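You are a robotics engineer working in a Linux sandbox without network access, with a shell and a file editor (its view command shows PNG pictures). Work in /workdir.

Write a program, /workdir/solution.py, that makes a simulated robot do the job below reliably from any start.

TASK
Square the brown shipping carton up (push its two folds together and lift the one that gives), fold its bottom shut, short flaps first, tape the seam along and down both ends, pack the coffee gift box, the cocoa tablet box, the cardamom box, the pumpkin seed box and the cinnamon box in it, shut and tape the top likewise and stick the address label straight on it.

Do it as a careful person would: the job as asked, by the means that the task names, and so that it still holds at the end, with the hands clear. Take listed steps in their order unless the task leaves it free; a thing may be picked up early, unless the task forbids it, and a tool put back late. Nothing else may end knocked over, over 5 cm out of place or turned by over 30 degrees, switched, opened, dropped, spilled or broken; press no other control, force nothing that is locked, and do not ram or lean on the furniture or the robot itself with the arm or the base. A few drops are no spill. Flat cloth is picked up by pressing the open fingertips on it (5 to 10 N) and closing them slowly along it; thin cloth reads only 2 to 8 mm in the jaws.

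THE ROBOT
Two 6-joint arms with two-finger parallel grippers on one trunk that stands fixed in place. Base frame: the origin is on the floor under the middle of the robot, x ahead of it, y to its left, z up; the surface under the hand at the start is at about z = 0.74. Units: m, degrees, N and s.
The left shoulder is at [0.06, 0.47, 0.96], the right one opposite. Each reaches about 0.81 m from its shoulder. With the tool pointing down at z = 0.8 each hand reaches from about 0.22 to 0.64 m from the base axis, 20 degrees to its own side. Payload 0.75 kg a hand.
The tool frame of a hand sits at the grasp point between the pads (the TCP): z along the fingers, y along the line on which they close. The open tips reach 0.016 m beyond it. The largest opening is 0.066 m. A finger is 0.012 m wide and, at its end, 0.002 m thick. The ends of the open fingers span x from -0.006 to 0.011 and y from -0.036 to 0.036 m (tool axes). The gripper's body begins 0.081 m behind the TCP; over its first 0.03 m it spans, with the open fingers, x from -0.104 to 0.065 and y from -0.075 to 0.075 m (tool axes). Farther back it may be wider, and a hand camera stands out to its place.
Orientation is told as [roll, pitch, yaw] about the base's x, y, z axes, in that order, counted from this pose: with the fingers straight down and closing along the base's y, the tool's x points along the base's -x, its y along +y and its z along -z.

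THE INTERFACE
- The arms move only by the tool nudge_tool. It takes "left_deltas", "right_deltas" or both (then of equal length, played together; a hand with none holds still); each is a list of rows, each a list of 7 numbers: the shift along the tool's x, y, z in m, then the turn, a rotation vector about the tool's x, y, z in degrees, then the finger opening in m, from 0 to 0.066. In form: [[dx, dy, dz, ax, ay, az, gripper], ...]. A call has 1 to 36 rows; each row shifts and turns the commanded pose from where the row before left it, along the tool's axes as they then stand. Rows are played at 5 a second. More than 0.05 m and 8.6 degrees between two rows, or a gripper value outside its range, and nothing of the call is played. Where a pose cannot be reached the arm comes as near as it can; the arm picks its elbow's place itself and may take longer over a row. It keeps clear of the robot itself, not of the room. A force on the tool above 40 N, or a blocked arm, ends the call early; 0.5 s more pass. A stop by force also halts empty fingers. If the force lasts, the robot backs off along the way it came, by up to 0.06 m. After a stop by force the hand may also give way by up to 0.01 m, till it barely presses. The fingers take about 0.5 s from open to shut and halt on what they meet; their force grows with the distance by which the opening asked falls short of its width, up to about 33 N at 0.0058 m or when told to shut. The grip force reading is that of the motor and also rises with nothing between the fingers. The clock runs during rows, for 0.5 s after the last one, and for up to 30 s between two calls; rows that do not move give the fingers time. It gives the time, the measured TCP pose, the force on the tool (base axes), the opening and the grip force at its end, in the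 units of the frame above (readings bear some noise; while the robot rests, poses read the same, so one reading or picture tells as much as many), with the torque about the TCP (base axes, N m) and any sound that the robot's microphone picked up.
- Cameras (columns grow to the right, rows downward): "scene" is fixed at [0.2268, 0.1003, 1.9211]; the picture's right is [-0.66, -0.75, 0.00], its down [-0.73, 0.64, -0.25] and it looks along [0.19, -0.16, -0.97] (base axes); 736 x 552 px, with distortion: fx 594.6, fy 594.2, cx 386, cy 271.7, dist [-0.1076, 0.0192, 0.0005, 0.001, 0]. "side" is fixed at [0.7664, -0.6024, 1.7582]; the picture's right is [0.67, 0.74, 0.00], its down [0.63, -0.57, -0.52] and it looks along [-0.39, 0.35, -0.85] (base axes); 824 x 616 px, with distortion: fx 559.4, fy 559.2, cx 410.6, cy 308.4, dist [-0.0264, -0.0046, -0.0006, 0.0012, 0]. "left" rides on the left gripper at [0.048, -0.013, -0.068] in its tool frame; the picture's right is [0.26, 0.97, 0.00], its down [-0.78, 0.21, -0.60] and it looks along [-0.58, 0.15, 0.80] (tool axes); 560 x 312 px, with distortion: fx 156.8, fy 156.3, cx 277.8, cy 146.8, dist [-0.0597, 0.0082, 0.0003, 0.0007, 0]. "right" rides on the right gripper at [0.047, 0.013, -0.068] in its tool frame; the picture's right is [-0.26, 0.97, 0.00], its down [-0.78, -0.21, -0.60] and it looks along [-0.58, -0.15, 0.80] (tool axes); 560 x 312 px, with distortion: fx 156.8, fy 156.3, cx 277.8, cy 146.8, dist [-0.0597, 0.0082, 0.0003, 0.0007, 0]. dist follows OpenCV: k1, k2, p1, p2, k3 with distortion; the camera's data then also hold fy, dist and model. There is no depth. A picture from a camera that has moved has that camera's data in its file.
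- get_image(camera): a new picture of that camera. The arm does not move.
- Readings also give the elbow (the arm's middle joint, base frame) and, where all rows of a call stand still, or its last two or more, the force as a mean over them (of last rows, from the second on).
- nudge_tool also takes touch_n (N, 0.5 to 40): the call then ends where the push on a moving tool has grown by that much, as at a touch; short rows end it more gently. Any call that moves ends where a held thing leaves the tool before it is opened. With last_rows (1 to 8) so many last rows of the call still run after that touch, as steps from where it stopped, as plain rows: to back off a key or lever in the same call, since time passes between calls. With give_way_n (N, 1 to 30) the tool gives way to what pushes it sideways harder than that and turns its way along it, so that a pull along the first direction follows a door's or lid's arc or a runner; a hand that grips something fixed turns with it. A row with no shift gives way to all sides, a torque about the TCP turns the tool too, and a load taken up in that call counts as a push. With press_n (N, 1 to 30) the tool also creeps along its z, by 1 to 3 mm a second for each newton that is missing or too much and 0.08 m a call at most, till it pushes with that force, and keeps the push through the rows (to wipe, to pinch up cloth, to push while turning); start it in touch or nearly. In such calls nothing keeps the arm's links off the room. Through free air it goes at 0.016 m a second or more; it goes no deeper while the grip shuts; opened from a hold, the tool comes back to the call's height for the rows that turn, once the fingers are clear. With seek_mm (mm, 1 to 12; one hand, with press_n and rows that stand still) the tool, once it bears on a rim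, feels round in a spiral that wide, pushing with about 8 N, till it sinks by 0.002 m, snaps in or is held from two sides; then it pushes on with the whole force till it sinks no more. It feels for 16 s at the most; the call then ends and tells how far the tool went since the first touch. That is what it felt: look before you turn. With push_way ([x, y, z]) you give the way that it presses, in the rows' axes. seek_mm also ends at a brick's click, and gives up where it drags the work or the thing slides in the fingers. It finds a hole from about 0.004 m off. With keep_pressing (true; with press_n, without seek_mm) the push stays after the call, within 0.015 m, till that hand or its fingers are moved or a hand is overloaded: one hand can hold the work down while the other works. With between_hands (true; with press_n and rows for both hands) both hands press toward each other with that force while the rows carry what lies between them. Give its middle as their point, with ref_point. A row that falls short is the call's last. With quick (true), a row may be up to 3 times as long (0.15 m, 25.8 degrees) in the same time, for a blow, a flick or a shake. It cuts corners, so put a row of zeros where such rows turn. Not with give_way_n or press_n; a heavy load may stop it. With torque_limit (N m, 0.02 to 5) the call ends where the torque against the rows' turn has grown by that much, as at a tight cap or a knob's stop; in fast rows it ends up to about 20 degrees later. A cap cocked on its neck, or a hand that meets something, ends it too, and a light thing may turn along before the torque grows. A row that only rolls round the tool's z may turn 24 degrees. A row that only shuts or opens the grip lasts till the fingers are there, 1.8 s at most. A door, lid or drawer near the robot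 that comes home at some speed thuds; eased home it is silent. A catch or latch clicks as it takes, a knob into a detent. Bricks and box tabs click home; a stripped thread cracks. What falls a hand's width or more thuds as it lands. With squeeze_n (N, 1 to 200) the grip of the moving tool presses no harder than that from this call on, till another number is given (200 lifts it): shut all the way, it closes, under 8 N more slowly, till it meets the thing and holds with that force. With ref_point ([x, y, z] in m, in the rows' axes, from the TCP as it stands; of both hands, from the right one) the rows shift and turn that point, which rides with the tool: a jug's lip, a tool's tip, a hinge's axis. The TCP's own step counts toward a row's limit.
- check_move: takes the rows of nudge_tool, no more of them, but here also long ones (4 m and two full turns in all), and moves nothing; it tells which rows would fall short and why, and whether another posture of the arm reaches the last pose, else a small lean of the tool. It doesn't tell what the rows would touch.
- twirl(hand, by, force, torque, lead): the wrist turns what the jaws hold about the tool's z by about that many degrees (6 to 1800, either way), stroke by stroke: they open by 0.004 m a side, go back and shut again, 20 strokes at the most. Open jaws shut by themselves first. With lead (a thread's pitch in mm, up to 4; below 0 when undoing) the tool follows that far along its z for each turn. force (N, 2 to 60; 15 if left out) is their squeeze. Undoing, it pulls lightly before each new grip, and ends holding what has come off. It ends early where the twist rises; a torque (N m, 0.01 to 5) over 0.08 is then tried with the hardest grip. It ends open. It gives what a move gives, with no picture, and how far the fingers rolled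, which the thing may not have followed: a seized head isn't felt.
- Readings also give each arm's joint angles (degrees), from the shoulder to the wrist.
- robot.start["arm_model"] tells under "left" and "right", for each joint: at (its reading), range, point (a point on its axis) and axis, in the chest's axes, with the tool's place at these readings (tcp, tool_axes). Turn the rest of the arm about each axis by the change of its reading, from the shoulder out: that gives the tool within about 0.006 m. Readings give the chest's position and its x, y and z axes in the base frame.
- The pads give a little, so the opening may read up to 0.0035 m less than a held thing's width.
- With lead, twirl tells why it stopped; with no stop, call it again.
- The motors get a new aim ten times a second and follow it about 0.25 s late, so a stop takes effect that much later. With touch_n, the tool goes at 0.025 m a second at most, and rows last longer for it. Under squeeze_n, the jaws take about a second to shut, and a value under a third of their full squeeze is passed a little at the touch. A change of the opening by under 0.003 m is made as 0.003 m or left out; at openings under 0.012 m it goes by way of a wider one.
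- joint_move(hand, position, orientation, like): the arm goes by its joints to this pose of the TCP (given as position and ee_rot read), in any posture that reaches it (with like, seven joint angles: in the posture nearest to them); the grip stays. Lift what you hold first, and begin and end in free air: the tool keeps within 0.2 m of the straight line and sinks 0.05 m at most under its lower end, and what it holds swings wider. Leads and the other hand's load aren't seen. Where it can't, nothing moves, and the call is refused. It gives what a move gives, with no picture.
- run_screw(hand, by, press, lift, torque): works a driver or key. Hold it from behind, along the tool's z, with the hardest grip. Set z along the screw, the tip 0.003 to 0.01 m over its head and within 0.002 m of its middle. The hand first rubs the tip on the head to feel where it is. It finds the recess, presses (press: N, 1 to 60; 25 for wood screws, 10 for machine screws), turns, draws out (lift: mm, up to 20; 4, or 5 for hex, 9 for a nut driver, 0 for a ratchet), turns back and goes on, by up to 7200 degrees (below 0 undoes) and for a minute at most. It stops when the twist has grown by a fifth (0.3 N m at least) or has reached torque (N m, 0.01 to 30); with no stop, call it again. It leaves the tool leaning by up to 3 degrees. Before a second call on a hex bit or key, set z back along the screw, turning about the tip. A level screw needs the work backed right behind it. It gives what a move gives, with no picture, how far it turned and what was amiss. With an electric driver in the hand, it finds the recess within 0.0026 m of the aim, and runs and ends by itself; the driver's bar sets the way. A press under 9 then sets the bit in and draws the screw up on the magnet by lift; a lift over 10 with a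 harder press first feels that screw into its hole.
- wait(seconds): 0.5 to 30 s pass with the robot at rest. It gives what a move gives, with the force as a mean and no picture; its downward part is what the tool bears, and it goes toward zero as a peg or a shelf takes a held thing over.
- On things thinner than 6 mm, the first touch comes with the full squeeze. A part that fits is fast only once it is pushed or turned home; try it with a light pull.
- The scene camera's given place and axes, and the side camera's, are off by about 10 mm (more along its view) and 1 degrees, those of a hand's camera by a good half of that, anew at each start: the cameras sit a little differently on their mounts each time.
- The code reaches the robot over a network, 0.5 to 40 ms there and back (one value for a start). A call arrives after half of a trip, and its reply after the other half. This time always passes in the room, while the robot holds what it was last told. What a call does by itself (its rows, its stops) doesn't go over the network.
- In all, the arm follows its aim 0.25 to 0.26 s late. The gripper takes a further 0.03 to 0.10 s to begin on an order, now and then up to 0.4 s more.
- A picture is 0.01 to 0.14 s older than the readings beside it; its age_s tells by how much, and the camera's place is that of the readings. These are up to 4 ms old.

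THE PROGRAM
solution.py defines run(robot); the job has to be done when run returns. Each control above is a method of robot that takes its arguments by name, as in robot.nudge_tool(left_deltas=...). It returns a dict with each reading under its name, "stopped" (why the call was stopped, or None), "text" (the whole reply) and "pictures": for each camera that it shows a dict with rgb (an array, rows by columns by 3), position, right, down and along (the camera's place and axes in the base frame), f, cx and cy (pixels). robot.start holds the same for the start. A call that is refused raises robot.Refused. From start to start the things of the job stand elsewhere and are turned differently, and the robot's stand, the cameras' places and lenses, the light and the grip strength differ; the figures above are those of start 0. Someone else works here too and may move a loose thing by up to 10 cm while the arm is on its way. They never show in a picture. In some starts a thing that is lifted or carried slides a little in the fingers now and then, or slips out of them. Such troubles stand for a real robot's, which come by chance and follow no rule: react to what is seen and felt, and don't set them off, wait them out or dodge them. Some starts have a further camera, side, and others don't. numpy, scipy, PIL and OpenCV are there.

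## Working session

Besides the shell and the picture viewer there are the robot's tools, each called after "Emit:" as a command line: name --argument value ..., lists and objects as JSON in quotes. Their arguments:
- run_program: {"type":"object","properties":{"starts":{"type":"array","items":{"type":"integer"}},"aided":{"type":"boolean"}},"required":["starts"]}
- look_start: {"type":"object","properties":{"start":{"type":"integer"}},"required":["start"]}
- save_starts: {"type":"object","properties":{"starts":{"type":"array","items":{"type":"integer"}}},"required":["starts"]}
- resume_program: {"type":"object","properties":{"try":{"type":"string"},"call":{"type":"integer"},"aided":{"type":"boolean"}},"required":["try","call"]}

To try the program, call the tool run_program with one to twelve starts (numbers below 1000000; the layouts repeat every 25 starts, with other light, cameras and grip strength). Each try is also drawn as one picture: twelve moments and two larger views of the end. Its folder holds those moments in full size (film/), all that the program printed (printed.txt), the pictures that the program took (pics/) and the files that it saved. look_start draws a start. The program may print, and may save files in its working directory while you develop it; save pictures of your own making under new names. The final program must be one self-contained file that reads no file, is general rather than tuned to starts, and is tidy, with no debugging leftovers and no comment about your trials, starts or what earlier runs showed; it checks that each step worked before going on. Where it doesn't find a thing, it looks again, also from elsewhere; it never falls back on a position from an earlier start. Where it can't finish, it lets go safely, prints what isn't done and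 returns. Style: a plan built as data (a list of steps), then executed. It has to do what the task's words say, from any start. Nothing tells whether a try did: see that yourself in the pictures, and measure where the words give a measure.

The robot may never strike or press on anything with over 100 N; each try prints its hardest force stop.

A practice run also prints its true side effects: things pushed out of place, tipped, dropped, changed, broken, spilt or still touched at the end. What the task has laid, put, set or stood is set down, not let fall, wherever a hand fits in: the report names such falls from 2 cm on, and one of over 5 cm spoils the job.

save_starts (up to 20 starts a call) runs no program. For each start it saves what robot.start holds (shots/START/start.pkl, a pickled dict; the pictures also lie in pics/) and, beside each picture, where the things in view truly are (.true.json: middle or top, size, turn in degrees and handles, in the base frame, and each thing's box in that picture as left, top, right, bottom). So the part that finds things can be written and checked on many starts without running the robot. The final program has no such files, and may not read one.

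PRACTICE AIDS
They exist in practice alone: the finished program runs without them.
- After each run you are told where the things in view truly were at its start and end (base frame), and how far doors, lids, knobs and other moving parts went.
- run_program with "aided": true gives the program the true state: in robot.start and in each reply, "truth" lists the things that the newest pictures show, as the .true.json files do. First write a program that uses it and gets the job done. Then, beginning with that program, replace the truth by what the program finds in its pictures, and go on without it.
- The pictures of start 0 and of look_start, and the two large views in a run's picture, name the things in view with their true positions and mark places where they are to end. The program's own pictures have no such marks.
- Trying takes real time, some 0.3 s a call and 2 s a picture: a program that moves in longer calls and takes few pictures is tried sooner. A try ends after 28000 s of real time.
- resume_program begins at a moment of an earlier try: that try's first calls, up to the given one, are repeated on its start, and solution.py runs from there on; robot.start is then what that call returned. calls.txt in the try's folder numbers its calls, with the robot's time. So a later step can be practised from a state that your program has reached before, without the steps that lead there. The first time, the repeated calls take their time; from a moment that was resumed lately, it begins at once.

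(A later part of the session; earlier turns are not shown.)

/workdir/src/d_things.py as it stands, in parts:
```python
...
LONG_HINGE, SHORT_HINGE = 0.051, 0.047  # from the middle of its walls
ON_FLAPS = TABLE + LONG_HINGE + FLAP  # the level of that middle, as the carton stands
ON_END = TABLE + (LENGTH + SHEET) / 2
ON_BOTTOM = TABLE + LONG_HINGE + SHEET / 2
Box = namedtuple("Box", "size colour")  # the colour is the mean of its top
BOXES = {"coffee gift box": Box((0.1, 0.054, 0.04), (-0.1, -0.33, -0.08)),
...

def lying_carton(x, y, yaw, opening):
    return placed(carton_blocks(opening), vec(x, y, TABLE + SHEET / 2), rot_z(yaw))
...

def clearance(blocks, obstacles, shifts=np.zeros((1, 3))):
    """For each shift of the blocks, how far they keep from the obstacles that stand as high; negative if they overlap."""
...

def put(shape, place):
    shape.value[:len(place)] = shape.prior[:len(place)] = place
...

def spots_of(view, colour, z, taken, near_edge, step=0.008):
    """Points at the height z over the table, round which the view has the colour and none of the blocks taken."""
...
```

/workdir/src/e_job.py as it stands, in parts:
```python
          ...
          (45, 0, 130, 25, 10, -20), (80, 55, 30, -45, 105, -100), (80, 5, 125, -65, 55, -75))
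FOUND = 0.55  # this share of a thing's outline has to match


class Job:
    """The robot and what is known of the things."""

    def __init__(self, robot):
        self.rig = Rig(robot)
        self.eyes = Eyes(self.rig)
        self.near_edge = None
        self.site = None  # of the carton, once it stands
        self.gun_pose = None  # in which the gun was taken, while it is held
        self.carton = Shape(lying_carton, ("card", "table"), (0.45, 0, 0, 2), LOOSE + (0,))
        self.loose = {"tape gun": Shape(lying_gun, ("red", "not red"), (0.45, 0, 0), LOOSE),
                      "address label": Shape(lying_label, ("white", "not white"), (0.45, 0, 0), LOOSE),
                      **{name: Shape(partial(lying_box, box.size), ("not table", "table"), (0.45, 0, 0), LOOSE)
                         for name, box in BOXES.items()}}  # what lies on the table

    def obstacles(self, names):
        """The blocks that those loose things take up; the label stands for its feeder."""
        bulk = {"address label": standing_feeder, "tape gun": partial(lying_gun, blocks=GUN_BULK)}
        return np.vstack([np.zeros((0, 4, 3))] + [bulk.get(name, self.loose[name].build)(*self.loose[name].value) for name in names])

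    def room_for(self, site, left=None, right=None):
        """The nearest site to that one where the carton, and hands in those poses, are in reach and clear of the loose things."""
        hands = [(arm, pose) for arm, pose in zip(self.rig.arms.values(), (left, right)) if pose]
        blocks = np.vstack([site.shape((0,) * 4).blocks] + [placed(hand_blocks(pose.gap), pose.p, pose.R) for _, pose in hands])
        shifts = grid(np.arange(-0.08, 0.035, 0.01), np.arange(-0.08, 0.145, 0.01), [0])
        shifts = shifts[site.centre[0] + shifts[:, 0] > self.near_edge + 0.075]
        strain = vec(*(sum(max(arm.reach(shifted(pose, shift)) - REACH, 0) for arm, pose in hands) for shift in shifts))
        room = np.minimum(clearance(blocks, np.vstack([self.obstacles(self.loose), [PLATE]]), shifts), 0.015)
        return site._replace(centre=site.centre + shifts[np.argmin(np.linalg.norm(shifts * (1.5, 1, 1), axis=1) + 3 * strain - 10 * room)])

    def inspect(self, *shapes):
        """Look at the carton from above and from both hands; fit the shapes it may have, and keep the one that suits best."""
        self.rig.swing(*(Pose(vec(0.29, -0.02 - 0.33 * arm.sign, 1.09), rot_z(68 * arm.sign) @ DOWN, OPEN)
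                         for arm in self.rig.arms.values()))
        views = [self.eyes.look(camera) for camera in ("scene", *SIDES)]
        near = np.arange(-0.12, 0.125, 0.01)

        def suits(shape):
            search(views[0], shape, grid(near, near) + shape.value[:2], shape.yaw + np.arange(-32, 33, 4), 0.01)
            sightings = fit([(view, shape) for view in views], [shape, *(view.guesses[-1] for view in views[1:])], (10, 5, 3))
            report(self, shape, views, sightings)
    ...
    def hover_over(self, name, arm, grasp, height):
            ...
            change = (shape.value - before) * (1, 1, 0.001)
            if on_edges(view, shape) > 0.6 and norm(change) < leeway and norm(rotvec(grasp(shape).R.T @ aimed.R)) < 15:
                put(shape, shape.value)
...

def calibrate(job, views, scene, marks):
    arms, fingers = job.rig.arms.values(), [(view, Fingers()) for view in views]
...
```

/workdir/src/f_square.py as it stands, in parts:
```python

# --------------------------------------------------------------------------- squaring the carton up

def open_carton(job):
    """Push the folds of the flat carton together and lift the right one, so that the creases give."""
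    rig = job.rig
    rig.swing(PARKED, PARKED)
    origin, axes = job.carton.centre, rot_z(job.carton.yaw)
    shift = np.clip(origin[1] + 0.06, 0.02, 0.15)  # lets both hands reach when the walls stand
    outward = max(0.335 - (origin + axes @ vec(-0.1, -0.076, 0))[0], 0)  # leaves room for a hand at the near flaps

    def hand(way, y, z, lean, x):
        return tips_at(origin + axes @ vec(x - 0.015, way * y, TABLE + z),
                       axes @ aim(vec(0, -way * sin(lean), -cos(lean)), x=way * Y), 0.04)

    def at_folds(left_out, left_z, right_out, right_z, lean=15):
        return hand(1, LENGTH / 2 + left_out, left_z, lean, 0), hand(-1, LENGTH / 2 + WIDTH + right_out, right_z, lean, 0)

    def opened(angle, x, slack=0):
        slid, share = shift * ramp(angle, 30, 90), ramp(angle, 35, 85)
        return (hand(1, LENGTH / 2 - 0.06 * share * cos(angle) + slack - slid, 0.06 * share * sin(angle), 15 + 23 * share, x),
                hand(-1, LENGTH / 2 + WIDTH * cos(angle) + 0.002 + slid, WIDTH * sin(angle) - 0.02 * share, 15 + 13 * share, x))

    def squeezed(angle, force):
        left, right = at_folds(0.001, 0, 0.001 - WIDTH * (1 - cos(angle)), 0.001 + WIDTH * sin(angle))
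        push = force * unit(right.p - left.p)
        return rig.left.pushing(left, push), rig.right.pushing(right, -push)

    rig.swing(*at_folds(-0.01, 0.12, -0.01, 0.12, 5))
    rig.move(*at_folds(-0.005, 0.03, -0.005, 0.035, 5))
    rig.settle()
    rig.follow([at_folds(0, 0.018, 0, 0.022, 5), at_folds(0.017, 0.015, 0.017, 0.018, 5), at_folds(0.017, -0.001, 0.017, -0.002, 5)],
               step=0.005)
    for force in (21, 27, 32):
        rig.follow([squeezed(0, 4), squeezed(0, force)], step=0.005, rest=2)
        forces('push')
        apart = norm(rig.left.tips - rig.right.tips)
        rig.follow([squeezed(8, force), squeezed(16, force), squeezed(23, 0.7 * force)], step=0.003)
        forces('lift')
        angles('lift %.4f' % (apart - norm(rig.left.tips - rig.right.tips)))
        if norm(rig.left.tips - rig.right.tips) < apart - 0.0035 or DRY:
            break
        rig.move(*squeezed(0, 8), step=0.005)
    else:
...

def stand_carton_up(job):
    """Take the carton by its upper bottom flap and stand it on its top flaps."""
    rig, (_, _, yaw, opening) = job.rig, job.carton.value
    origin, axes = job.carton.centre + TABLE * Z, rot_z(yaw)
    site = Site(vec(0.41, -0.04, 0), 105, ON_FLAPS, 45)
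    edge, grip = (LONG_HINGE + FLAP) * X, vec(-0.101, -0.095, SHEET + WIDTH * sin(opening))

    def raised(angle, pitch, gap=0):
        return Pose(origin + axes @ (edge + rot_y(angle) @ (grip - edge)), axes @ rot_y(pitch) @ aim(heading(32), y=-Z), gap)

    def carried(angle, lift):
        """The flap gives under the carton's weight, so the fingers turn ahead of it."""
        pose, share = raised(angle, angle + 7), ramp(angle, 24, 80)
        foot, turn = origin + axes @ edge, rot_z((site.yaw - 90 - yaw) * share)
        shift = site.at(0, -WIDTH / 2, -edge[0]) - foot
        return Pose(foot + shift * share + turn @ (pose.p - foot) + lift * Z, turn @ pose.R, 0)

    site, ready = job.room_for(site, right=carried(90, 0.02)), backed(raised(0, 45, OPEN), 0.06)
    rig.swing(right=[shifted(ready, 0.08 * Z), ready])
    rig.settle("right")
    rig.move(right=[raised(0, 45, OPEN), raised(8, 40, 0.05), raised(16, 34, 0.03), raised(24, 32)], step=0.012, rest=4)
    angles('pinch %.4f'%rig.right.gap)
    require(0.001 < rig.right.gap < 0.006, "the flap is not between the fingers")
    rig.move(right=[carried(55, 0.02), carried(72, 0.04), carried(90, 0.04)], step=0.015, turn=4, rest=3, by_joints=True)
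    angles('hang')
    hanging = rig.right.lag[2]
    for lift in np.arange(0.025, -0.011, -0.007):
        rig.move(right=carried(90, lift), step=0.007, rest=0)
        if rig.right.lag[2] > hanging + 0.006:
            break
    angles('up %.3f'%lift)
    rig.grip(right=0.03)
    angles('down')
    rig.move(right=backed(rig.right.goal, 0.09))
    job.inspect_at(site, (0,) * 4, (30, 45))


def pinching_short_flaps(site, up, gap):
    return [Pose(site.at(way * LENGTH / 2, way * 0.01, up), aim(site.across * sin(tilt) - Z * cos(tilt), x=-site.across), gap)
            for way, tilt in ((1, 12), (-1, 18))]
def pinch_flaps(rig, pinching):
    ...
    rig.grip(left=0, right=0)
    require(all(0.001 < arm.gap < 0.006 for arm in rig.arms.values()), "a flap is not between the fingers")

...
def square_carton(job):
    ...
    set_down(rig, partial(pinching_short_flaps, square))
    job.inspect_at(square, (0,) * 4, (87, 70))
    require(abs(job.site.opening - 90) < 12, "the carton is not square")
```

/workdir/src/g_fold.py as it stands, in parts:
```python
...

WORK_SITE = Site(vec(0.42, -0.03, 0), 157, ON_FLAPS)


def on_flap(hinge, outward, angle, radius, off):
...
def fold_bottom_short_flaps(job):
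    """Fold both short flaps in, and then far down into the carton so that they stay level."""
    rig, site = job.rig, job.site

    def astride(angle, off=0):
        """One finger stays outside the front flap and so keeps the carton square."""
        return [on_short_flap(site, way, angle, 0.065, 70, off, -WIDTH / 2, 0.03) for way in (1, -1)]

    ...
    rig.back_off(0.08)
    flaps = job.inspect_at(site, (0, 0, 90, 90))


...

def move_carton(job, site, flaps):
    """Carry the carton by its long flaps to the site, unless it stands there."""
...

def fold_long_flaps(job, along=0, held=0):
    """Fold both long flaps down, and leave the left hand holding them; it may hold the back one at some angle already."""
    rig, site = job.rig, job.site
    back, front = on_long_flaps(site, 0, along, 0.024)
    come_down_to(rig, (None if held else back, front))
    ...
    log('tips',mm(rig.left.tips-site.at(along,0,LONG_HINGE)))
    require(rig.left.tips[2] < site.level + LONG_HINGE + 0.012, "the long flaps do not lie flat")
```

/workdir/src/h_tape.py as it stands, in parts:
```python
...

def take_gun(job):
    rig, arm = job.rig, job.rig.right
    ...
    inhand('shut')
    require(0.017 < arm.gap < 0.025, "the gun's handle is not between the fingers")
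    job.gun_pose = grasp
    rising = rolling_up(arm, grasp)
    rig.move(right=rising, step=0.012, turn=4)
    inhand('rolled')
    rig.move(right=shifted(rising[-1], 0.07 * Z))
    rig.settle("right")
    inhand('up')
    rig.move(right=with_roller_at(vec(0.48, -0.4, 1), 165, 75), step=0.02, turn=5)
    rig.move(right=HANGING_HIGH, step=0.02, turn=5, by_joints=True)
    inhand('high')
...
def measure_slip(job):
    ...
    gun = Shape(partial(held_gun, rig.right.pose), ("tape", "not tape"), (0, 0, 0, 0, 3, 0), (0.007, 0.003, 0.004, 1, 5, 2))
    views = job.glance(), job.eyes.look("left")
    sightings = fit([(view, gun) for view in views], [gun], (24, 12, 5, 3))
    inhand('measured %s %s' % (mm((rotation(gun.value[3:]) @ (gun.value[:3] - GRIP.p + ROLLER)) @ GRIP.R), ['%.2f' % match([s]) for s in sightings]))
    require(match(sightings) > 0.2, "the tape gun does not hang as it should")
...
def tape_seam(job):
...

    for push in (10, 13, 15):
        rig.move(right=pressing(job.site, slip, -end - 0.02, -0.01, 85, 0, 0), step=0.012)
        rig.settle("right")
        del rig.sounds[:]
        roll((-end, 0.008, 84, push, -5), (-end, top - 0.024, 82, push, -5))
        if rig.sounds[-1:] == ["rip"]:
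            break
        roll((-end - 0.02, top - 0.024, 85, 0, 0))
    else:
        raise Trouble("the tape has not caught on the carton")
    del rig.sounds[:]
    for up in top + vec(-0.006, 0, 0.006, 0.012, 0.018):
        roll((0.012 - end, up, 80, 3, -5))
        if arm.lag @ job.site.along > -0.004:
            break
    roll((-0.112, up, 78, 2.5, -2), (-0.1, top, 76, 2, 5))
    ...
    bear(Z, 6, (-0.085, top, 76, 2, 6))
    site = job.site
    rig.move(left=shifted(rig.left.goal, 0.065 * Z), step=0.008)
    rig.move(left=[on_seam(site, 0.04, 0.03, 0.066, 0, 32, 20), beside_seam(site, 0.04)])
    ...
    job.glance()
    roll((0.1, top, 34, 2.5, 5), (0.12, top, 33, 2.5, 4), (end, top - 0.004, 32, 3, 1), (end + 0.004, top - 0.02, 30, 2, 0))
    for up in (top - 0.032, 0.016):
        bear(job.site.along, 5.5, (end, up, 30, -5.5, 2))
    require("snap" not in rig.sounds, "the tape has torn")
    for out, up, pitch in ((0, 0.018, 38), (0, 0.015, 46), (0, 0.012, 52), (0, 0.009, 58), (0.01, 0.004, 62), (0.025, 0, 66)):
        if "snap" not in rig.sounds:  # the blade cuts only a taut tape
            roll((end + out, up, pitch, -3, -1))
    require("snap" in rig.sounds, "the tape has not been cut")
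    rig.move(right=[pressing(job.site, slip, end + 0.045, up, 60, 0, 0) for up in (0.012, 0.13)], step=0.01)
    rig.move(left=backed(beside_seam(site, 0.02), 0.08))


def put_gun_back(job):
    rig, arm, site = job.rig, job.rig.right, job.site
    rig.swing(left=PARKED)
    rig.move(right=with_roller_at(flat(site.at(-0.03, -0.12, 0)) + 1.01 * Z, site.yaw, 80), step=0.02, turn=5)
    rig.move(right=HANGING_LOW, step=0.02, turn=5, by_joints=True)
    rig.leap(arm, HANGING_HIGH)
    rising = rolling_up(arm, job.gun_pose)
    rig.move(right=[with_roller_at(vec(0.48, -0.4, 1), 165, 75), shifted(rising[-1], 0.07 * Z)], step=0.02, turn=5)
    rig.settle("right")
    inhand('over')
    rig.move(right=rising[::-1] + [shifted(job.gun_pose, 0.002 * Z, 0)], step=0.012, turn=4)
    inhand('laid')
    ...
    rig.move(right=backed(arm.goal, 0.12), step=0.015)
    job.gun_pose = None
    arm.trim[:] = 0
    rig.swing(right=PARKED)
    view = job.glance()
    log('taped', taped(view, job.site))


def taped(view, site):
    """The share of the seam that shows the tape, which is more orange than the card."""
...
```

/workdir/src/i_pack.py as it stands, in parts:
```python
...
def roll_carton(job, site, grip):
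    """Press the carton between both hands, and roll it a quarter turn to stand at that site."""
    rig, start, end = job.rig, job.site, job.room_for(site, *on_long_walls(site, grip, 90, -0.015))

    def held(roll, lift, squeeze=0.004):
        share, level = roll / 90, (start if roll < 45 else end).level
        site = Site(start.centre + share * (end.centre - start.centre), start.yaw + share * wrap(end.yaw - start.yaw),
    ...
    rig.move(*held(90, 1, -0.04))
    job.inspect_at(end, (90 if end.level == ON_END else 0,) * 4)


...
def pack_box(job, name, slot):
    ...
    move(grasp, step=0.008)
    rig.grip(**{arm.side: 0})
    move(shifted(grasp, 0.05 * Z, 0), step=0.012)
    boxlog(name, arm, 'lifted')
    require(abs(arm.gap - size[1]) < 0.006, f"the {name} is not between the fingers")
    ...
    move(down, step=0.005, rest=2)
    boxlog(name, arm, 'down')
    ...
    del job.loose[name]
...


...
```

```bash
cd /workdir; cp -r src tmp/src_090; cat > tmp/e.py <<'E'
exec(open('/workdir/tools/sub.py').read())
# ---- things
sub('d_things.py','''ON_FLAPS = TABLE + LONG_HINGE + FLAP  # the level of that middle, as the carton stands
''','''LYING = TABLE + SHEET / 2  # the level of the front wall while the carton lies on it
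ON_FLAPS = TABLE + LONG_HINGE + FLAP  # the level of the walls' middle, as the carton stands
''')
sub('d_things.py','''Box = namedtuple(''','''UP, SHORTS_IN, SHUT = (0, 0, 0, 0), (0, 0, 90, 90), (90, 90, 90, 90)  # the front, back, right and left upper flaps
Box = namedtuple(''')
s=open('src/d_things.py').read()
i=s.index('def lying_carton'); j=s.index('def clearance')
s=s[:i]+'''def placed_carton(level, x, y, yaw, opening, *upper_flaps):
    if level == LYING:
        return placed(carton_blocks(opening), vec(x, y, level), rot_z(yaw))
    along, across = heading(yaw), heading(yaw - 90)
    front = vec(x, y, level) - WIDTH / 2 * heading(yaw + opening - 180)
    axes = np.column_stack([-along, -Z, across] if level == ON_END else [-Z, along, across])
    return placed(carton_blocks(opening, upper_flaps, SHUT if level == ON_BOTTOM else UP), front, axes)


class Site(namedtuple("Site", "centre yaw level opening", defaults=(90,))):
    """Where the carton is; as it stands, 'along' runs with its seam and 'across' toward its back wall."""
    along = property(lambda self: heading(self.yaw))
    across = property(lambda self: heading(self.yaw + self.opening - 180))

    def at(self, along, across, up):
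        return self.centre + along * self.along + across * self.across + (self.level + up) * Z


class Carton(Shape):
    """The carton at a site with its upper flaps folded in by some angles, and by how much its angles are in doubt."""
    site = property(lambda self: Site(self.centre, self.yaw, self.level, self.value[3]))
    flaps = property(lambda self: self.value[4:])

    def __init__(self, site, flaps=UP, wall_doubt=3, flap_doubt=4):
        self.level, lies = site.level, site.level == LYING
        super().__init__(partial(placed_carton, site.level), ("card", "table" if lies else "not card"),
                         (*site.centre[:2], site.yaw, site.opening, *flaps), (*LOOSE, wall_doubt, *[0 if lies else flap_doubt] * 4))


'''+s[j:]
open('src/d_things.py','w').write(s)
redef('d_things.py','search','''
def around(shape, far, step, turn, turn_step):
    """Places (x, y, yaw) within some distance and angle of the shape's."""
    near = np.arange(-far, far + step / 2, step)
    return shape.value[:3] + grid(near, near, np.arange(-turn, turn + turn_step / 2, turn_step))


def turned(spots, yaws):
    return np.c_[np.repeat(spots[:, :2], len(yaws), axis=0), np.tile(yaws, len(spots))]


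def top_colours(view, box, places):
    """For each place, the colours that the view has where the box's top would be."""
    top = box.blocks[0]
    face = grid(np.linspace(-0.85, 0.85, 13), np.linspace(-0.8, 0.8, 7)) @ top[1:3] @ rot_z(box.yaw) + (top[0, 2] + top[3, 2]) * Z
    soft = cv2.GaussianBlur(view.colours, (0, 0), 0.003 * view.focal[0] / norm(view.eye - top[0]))
    return view.sample(soft, view.project(laid(face, places)))


def search(view, shape, places, grain, colour=None):
    """Put the shape at that one of the places which suits the view best, and fit it there; returns its match."""
    if not len(places):
        return 0
    scores = likelihoods(view, shape, places, grain)
    if colour:
        scores -= 0.02 * np.minimum((((top_colours(view, shape, places).mean(1) - colour) / (0.07, 0.07, 0.2)) ** 2).sum(1), 40)
    put(shape, places[np.argmax(scores)])
    return match(fit([(view, shape)], [shape], (8, 4, 3)))


def recognise(view, box, look, places):
    """Put the box near that one of the places where its top looks most as it did; returns how much alike, up to 1."""
    if not len(places):
        return 0
    for step in (0.003, 0.001, 0.001):
        seen, known = (colours - colours.mean(-2, keepdims=True) for colours in (top_colours(view, box, places), look))
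        alike = (seen * known).sum((1, 2)) / np.sqrt((seen ** 2).sum((1, 2)) * (known ** 2).sum() + 1e-3)
        put(box, places[np.argmax(alike)])
        places = around(box, 2 * step, step, 2000 * step, 1000 * step)
    return max(alike.max(), 0) ** 2
''')
sub('d_things.py','''def put(shape, place):''','''def put(shape, place):''')
redef('c_sight.py','on_edges','def XX'); sub('c_sight.py','def XX\n\n\n','')
s=open('src/e_job.py').read()
i=s.index('class Job'); j=s.index('def calibrate')
s=s[:i]+'''class Job:
    """The robot and what is known of the things."""
    site = property(lambda self: self.carton.site)

    def __init__(self, robot):
        self.rig = Rig(robot)
        self.eyes = Eyes(self.rig)
        self.near_edge = None  # of the table
        self.carton = None
        self.loose = {"tape gun": Shape(lying_gun, ("red", "not red"), (0.45, 0, 0), LOOSE),
                      "address label": Shape(lying_label, ("white", "not white"), (0.45, 0, 0), LOOSE),
                      **{name: Shape(partial(lying_box, box.size), ("not table", "table"), (0.45, 0, 0), LOOSE)
                         for name, box in BOXES.items()}}  # what lies on the table
        self.looks = {}  # of the boxes' tops
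        self.taken = None  # which arm holds which of these, and in what pose it took it

    def obstacles(self, names):
        """The blocks that those loose things take up; the label stands for its feeder."""
        bulk = {"address label": standing_feeder, "tape gun": partial(lying_gun, blocks=GUN_BULK)}
        return np.vstack([np.zeros((0, 4, 3))] + [bulk.get(name, self.loose[name].build)(*self.loose[name].value) for name in names])

    def room_for(self, site, left=None, right=None, margin=0.015):
        """The nearest site to that one where the carton, and hands in those poses, are in reach and clear of the loose things."""
        hands = [(arm, pose) for arm, pose in zip(self.rig.arms.values(), (left, right)) if pose]
        blocks = np.vstack([Carton(site).blocks] + [placed(hand_blocks(pose.gap), pose.p, pose.R) for _, pose in hands])
        shifts = grid(np.arange(-0.08, 0.035, 0.01), np.arange(-0.08, 0.145, 0.01), [0])
        shifts = shifts[site.centre[0] + shifts[:, 0] > self.near_edge + 0.075]
        strain = vec(*(sum(max(arm.reach(shifted(pose, shift)) - REACH, 0) for arm, pose in hands) for shift in shifts))
        room = np.minimum(clearance(blocks, np.vstack([self.obstacles(self.loose), [PLATE]]), shifts), margin)
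        return site._replace(centre=site.centre + shifts[np.argmin(np.linalg.norm(shifts * (1.5, 1, 1), axis=1) + 3 * strain - 10 * room)])

    def inspect(self, *shapes, far=0.12, turn=32):
        """Look at the carton from above and from both hands; fit the shapes it may have, and keep the one that suits best."""
        self.rig.swing(*(Pose(vec(0.29, -0.02 - 0.33 * arm.sign, 1.09), rot_z(68 * arm.sign) @ DOWN, OPEN)
                         for arm in self.rig.arms.values()))
        views = [self.eyes.look(camera) for camera in ("scene", *SIDES)]

        def suits(shape):
            search(views[0], shape, around(shape, far, 0.01, turn, 4), 0.01)
            sightings = fit([(view, shape) for view in views], [shape, *(view.guesses[-1] for view in views[1:])], (10, 5, 3))
            report(self, shape, views, sightings)
            return match(sightings)

        merits = [suits(shape) for shape in shapes]
        require(max(merits) > 0.4, "the carton does not look as it should")
        self.carton = shapes[np.argmax(merits)]
        self.update(views[0])

    def glance(self, flaps=SHUT):
        """Follow up from above where the standing carton has slid to; returns the view, if the carton shows in it."""
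        view, shape = self.eyes.look(), Carton(self.site, flaps, 1, 0)
        sightings = fit([(view, shape)], [shape], (16, 8, 3))
        report(self, shape, [view], sightings)
        if match(sightings) > 0.4:
            self.carton = shape
            return view
        return None

    def confirm(self, view, name):
        """Whether the view shows a loose thing about where it is thought to be; puts it where it shows."""
        shape, before = self.loose[name], self.loose[name].value.copy()
        places = around(shape, 0.012, 0.004, 12, 4)
        merit = recognise(view, shape, self.looks[name], places) if name in self.looks else search(view, shape, places, 0.006)
        confirmed(self, name, view, merit)
        put(shape, shape.value if merit > FOUND else before)
        return merit > FOUND

    def spot(self, view, name, known):
        """Look for a loose thing all over the table, but where the carton and the known things are; returns its match."""
        shape, spots = self.loose[name], partial(spots_of, view, [self.carton.blocks, self.obstacles(known)], self.near_edge)
        if name == "tape gun":
            return search(view, shape, turned(spots("red", 0.78), np.arange(0, 360, 8)), 0.008)
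        if name == "address label":
            return search(view, shape, turned(spots("white", 0.815), np.arange(90, 270, 8)), 0.006)
        tops = spots("not table", TABLE + BOXES[name].size[2])
        if name in self.looks:
            return recognise(view, shape, self.looks[name], turned(tops, np.arange(0, 360, 12)))
        return search(view, shape, turned(tops, np.arange(0, 180, 12)), 0.006, BOXES[name].colour)

    def update(self, view, anew=False):
        """Follow up the loose things whose places are in sight, or else all, the clearest first; returns those found."""
        before = {name: shape.value.copy() for name, shape in self.loose.items()}
        sought = [name for name, shape in self.loose.items() if anew or view.shows(shape.blocks[0, 0] + CROSS @ shape.blocks[0, 1:]).all()]
        found = [name for name in sought if self.confirm(view, name)]
        for least in (0.8, 0.65, FOUND):
            for name in sought:
                if name not in found and self.spot(view, name, found) > least:
                    found.append(name)
        for name, shape in self.loose.items():
            put(shape, shape.value if name in found else before[name])
            if name in found and name in BOXES and name not in self.looks:
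                self.looks[name] = top_colours(view, shape, shape.value[None])[0]
        return found

    def hover_over(self, name, arm, grasp, height):
        """Bring the hand over a loose thing, wherever it has been put meanwhile; returns the pose in which to take it."""
        shape, move = self.loose[name], partial(self.rig.swing_one, arm)
        for attempt in range(4):
            move(PARKED)
            self.update(self.eyes.look(), anew=attempt > 0)
            aimed = grasp(shape)
            move([backed(aimed, 0.12), backed(aimed, height)])
            self.rig.settle(arm.side)
            view = self.eyes.look(arm.side)
            if self.confirm(view, name):
                sightings = fit([(view, shape)], [shape], (8, 4, 3))
                seen(self, name, view, sightings)
                if norm(rotvec(grasp(shape).R.T @ aimed.R)) < 20:
                    return grasp(shape)
            move(backed(aimed, 0.12))
        raise Trouble(f"the {name} is not to be found")


def survey(job):
    """Find the things and, from pictures of them in many postures, the faults of the arms and cameras."""
    rig, eyes = job.rig, job.eyes
    rig.swing(PARKED, PARKED)
    before = eyes.look()
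    job.near_edge, job.carton = table_edge(before), Carton(Site(vec(0.45, 0.05, 0), 0, LYING, 2), wall_doubt=0)
    require(search(before, job.carton, around(job.carton, 0.24, 0.015, 44, 4), 0.012) > 0.4, "the flat carton is not to be seen")
    marks = [job.carton] + [job.loose[name] for name in job.update(before, anew=True)]
    views = []
    for side in SIDES:
        for q in SURVEY:
            rig.swing(**{side: Posture(q)})
            views.append(eyes.look(side))
        rig.swing(**{side: PARKED})
    after = eyes.look()
    marks = [shape for shape in marks if match([Sighting(after, shape, 3)]) > 0.8 * match([Sighting(before, shape, 3)])]
    require(job.carton in marks, "the carton has been moved")
    require(calibrate(job, views, after, marks), "the pictures from the hands do not agree with the one from above")
    job.near_edge = table_edge(after)
    job.update(after, anew=True)


'''+s[j:]
s=s.replace('''FOUND = 0.55  # this share of a thing's outline has to match
''','''FOUND = 0.55  # this share of a thing's outline or look has to match
CROSS = np.array([Z, X + Z, Z - X])  # the middle and both ends of a block's top
Taken = namedtuple("Taken", "arm name pose")
''')
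open('src/e_job.py','w').write(s)
sub('d_things.py','def spots_of(view, colour, z, taken, near_edge, step=0.008):','def spots_of(view, taken, near_edge, colour, z, step=0.008):')

# ---- squaring
redef('f_square.py','open_carton','''
def open_carton(job):
    """Push the folds of the flat carton together and lift the right one, so that the creases give."""
    rig, (origin, yaw, level, opening) = job.rig, job.site
    if level != LYING or opening > AJAR:
        return
    axes, ajar = rot_z(yaw), opening if opening > 5 else 0
    shift = np.clip(origin[1] + 0.06, 0.02, 0.15)  # lets both hands reach when the walls stand
    outward = max(0.335 - (origin + axes @ vec(-0.1, -0.076, 0))[0], 0)  # leaves room for a hand at the near flaps

    def hand(way, y, z, lean, x):
        return tips_at(origin + axes @ vec(x - 0.015, way * y, TABLE + z),
                       axes @ aim(vec(0, -way * sin(lean), -cos(lean)), x=way * Y), 0.04)

    def at_folds(out, left_z, right_z, lean=5, angle=ajar):
        return (hand(1, LENGTH / 2 + out, left_z, lean, 0),
                hand(-1, LENGTH / 2 + WIDTH * cos(angle) + out, right_z + WIDTH * sin(angle), lean, 0))

    def opened(angle, x, slack=0):
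        slid, share = shift * ramp(angle, 30, 90), ramp(angle, 35, 85)
        return (hand(1, LENGTH / 2 - 0.06 * share * cos(angle) + slack - slid, 0.06 * share * sin(angle), 15 + 23 * share, x),
                hand(-1, LENGTH / 2 + WIDTH * cos(angle) + 0.002 + slid, WIDTH * sin(angle) - 0.02 * share, 15 + 13 * share, x))

    def squeezed(angle, force):
        """Fingers at the table bear on it, or they would ride up over the folds."""
        left, right = at_folds(0.001, 0, 0.001, 15, max(angle, ajar))
        push = force * unit(right.p - left.p)
        return rig.left.pushing(left, push - 2.5 * Z), rig.right.pushing(right, -push - (0 if angle else 1.5) * Z)

    rig.swing(PARKED, PARKED)
    rig.swing(*at_folds(-0.01, 0.12, 0.12))
    rig.move(*at_folds(-0.005, 0.03, 0.035))
    rig.settle()
    sightings = [Sighting(job.eyes.look(side), job.carton, 6) for side in SIDES]
    log('hands see', [np.percentile(np.abs(s.misses()), [50, 75]).round(1) for s in sightings], [s.found.mean().round(2) for s in sightings])
    rig.follow([at_folds(0, 0.018, 0.022), at_folds(0.017, 0.015, 0.018), at_folds(0.017, -0.001, -0.002)], step=0.005)
    rig.move(*squeezed(0, 6), step=0.005)
    for force in (21, 27, 32):
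        rig.move(*squeezed(0, force), step=0.005, rest=2)
        forces('push')
        apart = norm(rig.left.tips - rig.right.tips)
        require(ajar or apart > LENGTH + WIDTH - 0.012, "the fingers have slipped over the carton's folds")
        rig.follow([squeezed(8, force), squeezed(16, force), squeezed(23, 0.7 * force)], step=0.003)
        forces('lift')
        if ajar or norm(rig.left.tips - rig.right.tips) < apart - 0.0035 or DRY:
            break
        rig.move(*squeezed(0, 8), step=0.005)
    else:
        raise Trouble("the carton's creases do not give")
    rig.follow([opened(angle, outward * ramp(angle, 35, 85)) for angle in (30, 40, 50, 60, 70, 80, 86)], step=0.008)
    forces('wide'); angles('wide')
    rig.follow([opened(angle, outward, 0.02) for angle in (76, 65, 50, 35)], step=0.012)
    rig.back_off(0.15)
    job.inspect(*(Carton(Site(origin + outward * axes[:, 0], yaw, LYING, angle), wall_doubt=12) for angle in (24, 6)))
    require(job.site.opening > AJAR, "the carton has stayed flat")
''')
sub('f_square.py','''def open_carton(job):''','''AJAR = 15  # so far the lying carton stays open, at least, once its creases have given


def open_carton(job):''')
sub('f_square.py','''squaring the carton up

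AJAR''','''squaring the carton up

AJAR''')
redef('f_square.py','stand_carton_up','''
def stand_carton_up(job):
    """Take the carton by its upper bottom flap and stand it on its top flaps."""
    rig, (centre, yaw, level, opening) = job.rig, job.site
    if level != LYING:
        return
    origin, axes = centre + TABLE * Z, rot_z(yaw)
    site = Site(vec(0.39, -0.06, 0), 105, ON_FLAPS, 45)
    edge, grip = (LONG_HINGE + FLAP) * X, vec(-0.101, -0.095, SHEET + WIDTH * sin(opening))

    def raised(angle, pitch, gap=0):
        return Pose(origin + axes @ (edge + rot_y(angle) @ (grip - edge)), axes @ rot_y(pitch) @ aim(heading(32), y=-Z), gap)

    def carried(angle, lift):
        """The flap gives under the carton's weight, so the fingers turn ahead of it."""
        pose, share = raised(angle, angle + 7), ramp(angle, 24, 80)
        foot, turn = origin + axes @ edge, site.yaw - 90 - yaw
        shift = flat(site.at(grip[1] + WIDTH * cos(opening), WIDTH / 2, 0) - foot - rot_z(turn) @ (raised(90, 90).p - foot))
        return Pose(foot + shift * share + rot_z(turn * share) @ (pose.p - foot) + lift * Z, rot_z(turn * share) @ pose.R, 0)

    site, ready = job.room_for(site, right=carried(90, 0.02), margin=0.035), backed(raised(0, 45, OPEN), 0.06)
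    rig.swing(right=[shifted(ready, 0.08 * Z), ready])
    rig.settle("right")
    rig.move(right=[raised(0, 45, OPEN), raised(8, 40, 0.05), raised(16, 34, 0.03), raised(24, 32)], step=0.012, rest=4)
    angles('pinch %.4f'%rig.right.gap)
    require(holds_flap(rig.right), "the flap is not between the fingers")
    rig.move(right=[carried(55, 0.02), carried(72, 0.04), carried(90, 0.04)], step=0.015, turn=4, rest=3, by_joints=True)
    angles('hang %s'%mm(site.centre))
    hanging = rig.right.lag[2]
    for lift in np.arange(0.025, -0.011, -0.007):
        rig.move(right=carried(90, lift), step=0.007, rest=0)
        if rig.right.lag[2] > hanging + 0.006:
            break
    angles('up %.3f'%lift)
    rig.grip(right=0.03)
    rig.move(right=backed(rig.right.goal, 0.09))
    job.inspect(*(Carton(site._replace(opening=angle), wall_doubt=8) for angle in (30, 45)), Carton(job.site))
    require(job.site.level == ON_FLAPS, "the carton does not stand")
''')
sub('f_square.py','''def stand_carton_up(job):''','''def holds_flap(arm):
    return 0.001 < arm.gap < 0.006


def stand_carton_up(job):''')
sub('f_square.py','all(0.001 < arm.gap < 0.006 for arm in rig.arms.values())','all(map(holds_flap, rig.arms.values()))')
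sub('f_square.py','''    rig = job.rig
    pinch_flaps(''','''    rig = job.rig
    if abs(job.site.opening - 90) < 12:
        return
    pinch_flaps(''')
sub('f_square.py','job.inspect_at(square, (0,) * 4, (87, 70))','job.inspect(*(Carton(square._replace(opening=angle), wall_doubt=8) for angle in (87, 70)))')

# ---- folding
sub('g_fold.py','''    flaps = job.inspect_at(site, (0, 0, 90, 90))
''','''    job.inspect(*(Carton(site, flaps) for flaps in (SHORTS_IN, (0, 0, 40, 90), (0, 0, 90, 40))))
    require(job.carton.flaps[2:].min() > 70, "a short flap has sprung back")
''')
redef('g_fold.py','move_carton','''
def move_carton(job, site):
    """Carry the carton by its long flaps to the site, unless it stands there or these are folded already."""
    rig, start, end, flaps = job.rig, job.site, job.room_for(site), job.carton.flaps
    if (norm(end.centre - start.centre) < 0.012 and abs(end.yaw - start.yaw) < 4) or flaps[:2].max() > 10:
        return
    pinch_flaps(rig, partial(pinching_long_flaps, start))
    rig.follow([pinching_long_flaps(Site(v[:3], v[3], site.level), 0.129, 0)
                for v in np.linspace((*start.centre, start.yaw), (*end.centre, end.yaw), 6)], step=0.012, turn=5)
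    set_down(rig, partial(pinching_long_flaps, end))
    job.inspect(Carton(end, flaps), Carton(start, flaps))
    require(norm(job.site.centre - end.centre) < 0.03 and abs(job.site.yaw - end.yaw) < 8, "the carton has not come to its place")
''')
sub('g_fold.py','''def fold_long_flaps(job, along=0, held=0):
    """Fold both long flaps down, and leave the left hand holding them; it may hold the back one at some angle already."""
    rig, site = job.rig, job.site
''','''def lid_shows(view, site, way):
    """Whether the view has card where the back flap (way 1) or the front one (way -1) covers the gap between the short flaps."""
    points = np.array([site.at(along, way * across, LONG_HINGE)
                       for along, across in grid(np.arange(-0.025, 0.026, 0.005), np.arange(0.015, 0.066, 0.005))])
    points = points[view.shows(points)]
    log('lid', way, len(points), len(points) and evidence(view, "card", points[None])[0])
    return len(points) < 10 or evidence(view, "card", points[None])[0] > 0.7


def fold_long_flaps(job, along=0):
    """Fold both long flaps down, and leave the left hand holding them; it may be holding the back one already."""
    rig, site = job.rig, job.site
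    held = TRAPPED if norm(rig.left.tips - site.at(0, 0, LONG_HINGE)) < 0.12 else 0
''')
sub('g_fold.py','''    require(rig.left.tips[2] < site.level + LONG_HINGE + 0.012, "the long flaps do not lie flat")
''','''    rig.swing(right=PARKED)
    view = job.glance()
    require(view and abs(rig.left.tips[2] - site.level - LONG_HINGE) < 0.012 and all(lid_shows(view, job.site, way) for way in (1, -1)),
            "the long flaps do not lie flat")
''')
sub('g_fold.py','''WORK_SITE = Site(vec(0.42, -0.03, 0), 157, ON_FLAPS)
''','''WORK_SITE = Site(vec(0.42, -0.03, 0), 157, ON_FLAPS)
TRAPPED = 104  # so far the left hand goes to hold the back flap down
''')

# ---- tape
sub('h_tape.py','''def take_gun(job):''','''def holds_gun(arm):
    return 0.017 < arm.gap < 0.028


def take_gun(job):''')
sub('h_tape.py','''    require(0.017 < arm.gap < 0.025, "the gun's handle is not between the fingers")
    job.gun_pose = grasp
    rising = rolling_up(arm, grasp)
    rig.move(right=rising, step=0.012, turn=4)
''','''    require(holds_gun(arm), "the gun's handle is not between the fingers")
    rising = rolling_up(arm, grasp)
    rig.move(right=rising, step=0.012, turn=4)
    job.taken = Taken(arm, "tape gun", grasp)
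''')
sub('h_tape.py','''    inhand('up')
''','''    inhand('up')
    require(holds_gun(arm), "the tape gun has slipped from the fingers")
''')
sub('h_tape.py','''    views = job.glance(), job.eyes.look("left")
''','''    views = job.glance(), job.eyes.look("left")
    require(views[0], "the carton is not where it was")
''')
s=open('src/h_tape.py').read()
i=s.index('    for push in (10, 13, 15):'); j=s.index('    site = job.site\n    rig.move(left=shifted')
s=s[:i]+'''    for push in (10, 13, 15):
        rig.move(right=pressing(job.site, slip, -end - 0.02, 0, 85, 0, 0), step=0.012)
        rig.settle("right")
        del rig.sounds[:]
        roll((-end, 0.01, 84, push, -5), (-end, top - 0.022, 82, push, -5))
        if rig.sounds[-1:] == ["rip"]:
            break
        roll((-end - 0.02, top - 0.024, 85, 0, 0))
    else:
        raise Trouble("the tape has not caught on the carton")
    del rig.sounds[:]
    roll((-0.12, top - 0.004, 80, 3, -5), (-0.118, top + 0.012, 80, 2.5, -4))  # the roller cannot be pushed over the edge
    roll((-0.107, top + 0.006, 78, 0.5, -2), (-0.107, top, 77, 0.5, 6))
    bear(Z, 6, (-0.09, top, 76, 2, 6))
'''+s[j:]
s=s.replace('''(end, top - 0.004, 32, 3, 1), (end + 0.004, top - 0.02, 30, 2, 0))
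    for up in (top - 0.032, 0.016):''','''(end, top, 32, 3, 1), (end + 0.004, top - 0.012, 30, 2, 0))
    for up in (top - 0.024, 0.016):''')
s=s.replace('''    require("snap" not in rig.sounds, "the tape has torn")
''','''    torn = "snap" in rig.sounds
    del rig.sounds[:]
''').replace('''    require("snap" in rig.sounds, "the tape has not been cut")
''','').replace('''    rig.move(left=backed(beside_seam(site, 0.02), 0.08))
''','''    rig.move(left=backed(beside_seam(site, 0.02), 0.08))
    require("snap" in rig.sounds, "the tape has not been cut")
    require(not torn, "the tape has torn on the way")
''')
s=s.replace('''    rig.move(right=with_roller_at(flat(site.at(-0.03, -0.12, 0)) + 1.01 * Z, site.yaw, 80), step=0.02, turn=5)
    rig.move(right=HANGING_LOW, step=0.02, turn=5, by_joints=True)
    rig.leap(arm, HANGING_HIGH)
    rising = rolling_up(arm, job.gun_pose)
''','''    if arm.q[4] < 0:
        rig.move(right=with_roller_at(flat(site.at(-0.03, -0.12, 0)) + 1.01 * Z, site.yaw, 80), step=0.02, turn=5)
        rig.move(right=HANGING_LOW, step=0.02, turn=5, by_joints=True)
        rig.leap(arm, HANGING_HIGH)
    rising = rolling_up(arm, job.taken.pose)
''').replace('shifted(job.gun_pose, 0.002 * Z, 0)','shifted(job.taken.pose, 0.002 * Z, 0)').replace('    job.gun_pose = None\n','    job.taken = None\n')
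i=s.index('    view = job.glance()\n    log(\'taped\'')
s=s[:i]+'''

def taped(view, site, middles):
    """The share of those points of the seam's line at which the view has the tape, which is more orange than the card."""
    lanes = np.array(middles)[:, None] + np.outer((-0.008, 0.008, -0.055, 0.055), site.across)
    colours = view.sample(view.colours, view.project(lanes.reshape(-1, 3)).reshape(-1, 4, 2))
    orange = colours[..., 0] - colours[..., 1]
    log('   orange', (orange[:, :2].min(1) - np.median(orange[:, 2:])).round(2)[::max(len(orange) // 6, 1)], view.shows(lanes.reshape(-1, 3)).mean().round(2))
    keep(view)
    return np.mean(orange[:, :2].min(1) > np.median(orange[:, 2:]) + 0.2)


def check_tape(job):
    """Look at the seam from above, and at either end of it from a hand."""
    view, site = job.glance(), job.site
    require(view and taped(view, site, [site.at(along, 0, LONG_HINGE) for along in np.arange(-0.11, 0.115, 0.01)]) > 0.85,
            "the seam is not taped all along")
    job.rig.swing(*(Pose(site.at(way * 0.22, way * 0.13, 0.16), rot_z(site.yaw + 52 + way * 90) @ DOWN, OPEN) for way in (1, -1)))
    tails = [taped(job.eyes.look(side), site, [site.at(way * (LENGTH + SHEET) / 2, 0, up) for up in np.arange(0.04, 0.005, -0.006)])
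             for side, way in zip(SIDES, (1, -1))]
    job.rig.swing(PARKED, PARKED)
    require(min(tails) > 0.6, "the tape does not run down both ends")
'''
open('src/h_tape.py','w').write(s)

# ---- packing
sub('i_pack.py','''    rig, start, end = job.rig, job.site, job.room_for(site, *on_long_walls(site, grip, 90, -0.015))
''','''    rig, start, end = job.rig, job.site, job.room_for(site, *on_long_walls(site, grip, 90, -0.015))
    if start.level in (end.level, ON_BOTTOM):
        return
''')
sub('i_pack.py','''    job.inspect_at(end, (90 if end.level == ON_END else 0,) * 4)
''','''    job.inspect(*(Carton(site, UP if site.level == ON_BOTTOM else SHUT) for site in (end, start)))
    require(job.site.level == end.level, "the carton has not rolled over")
''')
sub('i_pack.py','''    rig.grip(**{arm.side: 0})
    move(shifted''','''    rig.grip(**{arm.side: 0})
    job.taken = Taken(arm, name, grasp)
    move(shifted''')
sub('i_pack.py','''    boxlog(name, arm, 'down')
''','''    boxlog(name, arm, 'down')
    job.taken = None
''')
sub('i_pack.py','''    del job.loose[name]
    arm.trim[:] = 0
    rig.swing_one(arm, [high, PARKED])
    job.glance((0,) * 4)
''','''    arm.trim[:] = 0
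    rig.swing_one(arm, [high, PARKED])
    view = job.glance(UP)
    require(view, "the carton is not where it was")
    require(name not in job.update(view), f"the {name} is not in the carton")
    del job.loose[name]
''')
sub('i_pack.py','''    rig, site = job.rig, job.site

    def upright(''','''    rig, site = job.rig, job.site
    if job.carton.flaps[:2].min() > 70:
        return

    def upright(''')
sub('i_pack.py','for angle in (90, 104)]','for angle in (90, TRAPPED)]')
sub('i_pack.py','''    job.glance((0, 88, 90, 90))
''','''    view = job.glance((0, 88, 90, 90))
    require(view and abs(rig.left.tips[2] - site.level - LONG_HINGE) < 0.012 and lid_shows(view, job.site, 1),
            "the back flap does not lie on the short ones")
''')
sub('j_label.py','''    rig.grip(left=0)
''','''    rig.grip(left=0)
    job.taken = Taken(arm, "address label", grasp)
''')
sub('j_label.py','''    view = job.glance()
    label = Shape(partial(sl''','''    view = job.glance()
    require(view, "the carton is not where it was")
    label = Shape(partial(sl''')
sub('j_label.py','''    rig.grip(left=0.008)
''','''    job.taken = None
    rig.grip(left=0.008)
''')
sub('j_label.py','''    view, site = job.glance(), job.site
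''','''    view, site = job.glance(), job.site
    require(view, "the carton is not where it was")
''')
open('src/z_plan.py','w').write('''

# --------------------------------------------------------------------------- after a mishap

def withdraw(job, arm):
    """Open a hand that carries nothing, draw it back and lift it; lift one that does."""
    if not job.taken or job.taken.arm is not arm:
        job.rig.grip(**{arm.side: min(arm.gap + 0.025, OPEN)})
        job.rig.move_one(arm, backed(arm.goal, 0.025), step=0.008)
    job.rig.move_one(arm, shifted(arm.goal, max(0.12 if job.taken else 0, 1.03 - arm.tips[2]) * Z), step=0.012)


def put_back(job):
    """Lay down what a hand still holds where it was taken."""
    arm, name, pose = job.taken
    if name == "tape gun" and holds_gun(arm):
        put_gun_back(job)
    elif name == "address label" or arm.gap > 0.01:
        job.rig.swing_one(arm, shifted(pose, 0.12 * Z, 0))
        job.rig.move_one(arm, pose._replace(gap=0), step=0.008)
        job.rig.move_one(arm, [pose, backed(pose, 0.06), shifted(backed(pose, 0.06), 0.1 * Z)], step=0.008)
    job.taken = None
    arm.trim[:] = 0


def let_go(job):
    """Get both hands empty and out of the way, as far as that can be done."""
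    rig = job.rig
    moves = [partial(withdraw, job, arm) for arm in rig.arms.values() if norm(arm.goal_q - PARKED.q) > 1]
    for move in moves + [partial(put_back, job)] * bool(job.taken) + [partial(rig.swing, PARKED, PARKED)]:
        try:
            move()
        except (Trouble, rig.robot.Refused) as trouble:
            print("While letting go:", trouble)


def review(job):
    """Find out afresh where the carton is and how its flaps stand."""
    site = job.site
    if site.level == LYING:
        shapes = [Carton(site._replace(opening=angle), wall_doubt=6) for angle in (2, 12, 24)]
    else:
        shapes = [Carton(site, flaps, 8, 8) for flaps in (UP, (10, 10, 40, 40), (10, 10, 90, 90), SHUT)]
    job.inspect(*shapes, far=0.18, turn=44)
    job.rig.swing(PARKED, PARKED)


# --------------------------------------------------------------------------- the plan

ATTEMPTS = 4
PACKING_SITE = Site(vec(0.4, 0, 0), 157, ON_BOTTOM)
SLOTS = {"coffee gift box": Slot(-0.056, -0.038, 0, 22, (23, -17)),
         "cocoa tablet box": Slot(0.056, -0.038, 0, 22, (0,)),
         "cardamom box": Slot(0.045, 0.036, 0, 20, (6,)),
         "pumpkin seed box": Slot(-0.052, 0.036, 0, 20, (23, -20)),
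         "cinnamon box": Slot(-0.052, 0.03, 0.032, 16, (21, -20))}
TAPING = [take_gun, tape_seam, put_gun_back, check_tape]

# Each stage begins and ends with empty hands. After a mishap it begins anew, and steps that are done pass by themselves.
PLAN = [("find the things", [survey]),
        ("square the carton up", [open_carton, stand_carton_up, square_carton]),
        ("fold the bottom's short flaps", [fold_bottom_short_flaps]),
        ("shut and tape the bottom", [partial(move_carton, site=WORK_SITE), fold_long_flaps, *TAPING]),
        ("turn the carton over", [partial(roll_carton, site=Site(vec(0.4, -0.025, 0), 162, ON_END), grip=(-0.025, 0.012)),
                                  partial(roll_carton, site=PACKING_SITE, grip=(-0.036, 0.025)),
                                  partial(move_carton, site=PACKING_SITE)]),
        *((f"pack the {name}", [partial(pack_box, name=name, slot=slot)]) for name, slot in SLOTS.items()),
        ("shut and tape the top", [partial(move_carton, site=WORK_SITE._replace(level=ON_BOTTOM)),
                                   partial(fold_top_short_flaps, along=0.06), partial(fold_long_flaps, along=0.06), *TAPING]),
        ("stick the label on", [take_label, stick_label]),
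        ("rub the label on", [rub_label])]


def carry_out(job, steps):
    """Go through the steps of a stage, anew after each mishap; returns whether they have all worked."""
    for attempt in range(ATTEMPTS):
        try:
            if attempt and survey not in steps:
                review(job)
            for step in steps:
                step(job)
            return True
        except Exception as trouble:
            print("Trouble:", trouble)
            let_go(job)
    return False


def run(robot):
    job = Job(robot)
    for index, (_, steps) in enumerate(PLAN):
        if not carry_out(job, steps):
            print("Not done:", "; ".join(name for name, _ in PLAN[index:]))
            return
    print("The carton is packed, taped and labelled.")
''')
E
python tmp/e.py; grep -n 'gun_pose\|inspect_at\|lying_carton\|\.shape(\|(0,) \* 4' src/*.py dev/h.py dev/clash.py tools/dry2.py tools/brief.py | cut -c1-150; cat tools/brief.py
```

```text
src/d_things.py:22:def carton_blocks(opening, bottom_flaps=(0,) * 4, top_flaps=(0,) * 4):
tools/dry2.py:22:    for i in range(n): ROWS.append((ln,{k:rows[k][i] if k in rows else (a.goal_q,a.goal_gap) for k,a in s.arms.items()},set(rows),get
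"""python tools/brief.py run [context lines]"""
import sys,glob,re,os
ctx=int(sys.argv[2]) if len(sys.argv)>2 else 6
for d in sorted(sum((glob.glob('/workdir/runs/%s*'%r) for r in sys.argv[1].split(',')),[]),key=lambda d:(d.split('_')[0],int(d.split('start')[-1]))):
    if not os.path.exists(d+'/log.txt'): print(d,'no log'); continue
    L=[re.sub(r' +',' ',l.rstrip().replace('np.float64','').replace(' tilt=0','')).replace('[ ','[') for l in open(d+'/log.txt')]
    print('==',os.path.basename(d)); step=''; ev=[]; shown=-1
    for i,l in enumerate(L):
        if l.startswith('MARK'): step=l.split()[2]; at=l.split()[1]
        elif l.startswith(('TROUBLE','CRASH')):
            if ev: print('  ','; '.join(ev)); ev=[]
            print('  @',step,at)
            for x in L[max(i-ctx,shown+1):i+(12 if l[0]=='C' else 2)]:
                if not x.startswith('MARK'): print('    ',x[:165])
            shown=i+1
        elif l.startswith(('STOP','REFUSED','REACH')) or l.startswith('SND') and not(l.endswith('snap') and 'tape' in step): ev.append('%s:%s'%(step,re.sub(r'stopped in |the force on the tool passed its limit at|\(the read.*','',l)[:70]))
        elif l.startswith('taped'): ev.append(l[:40])
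        elif l.startswith('label'): ev.append(re.sub(r'(\.\d\d)\d+',r'\1',l))
    print('  ','; '.join(ev),'| last',step)
```

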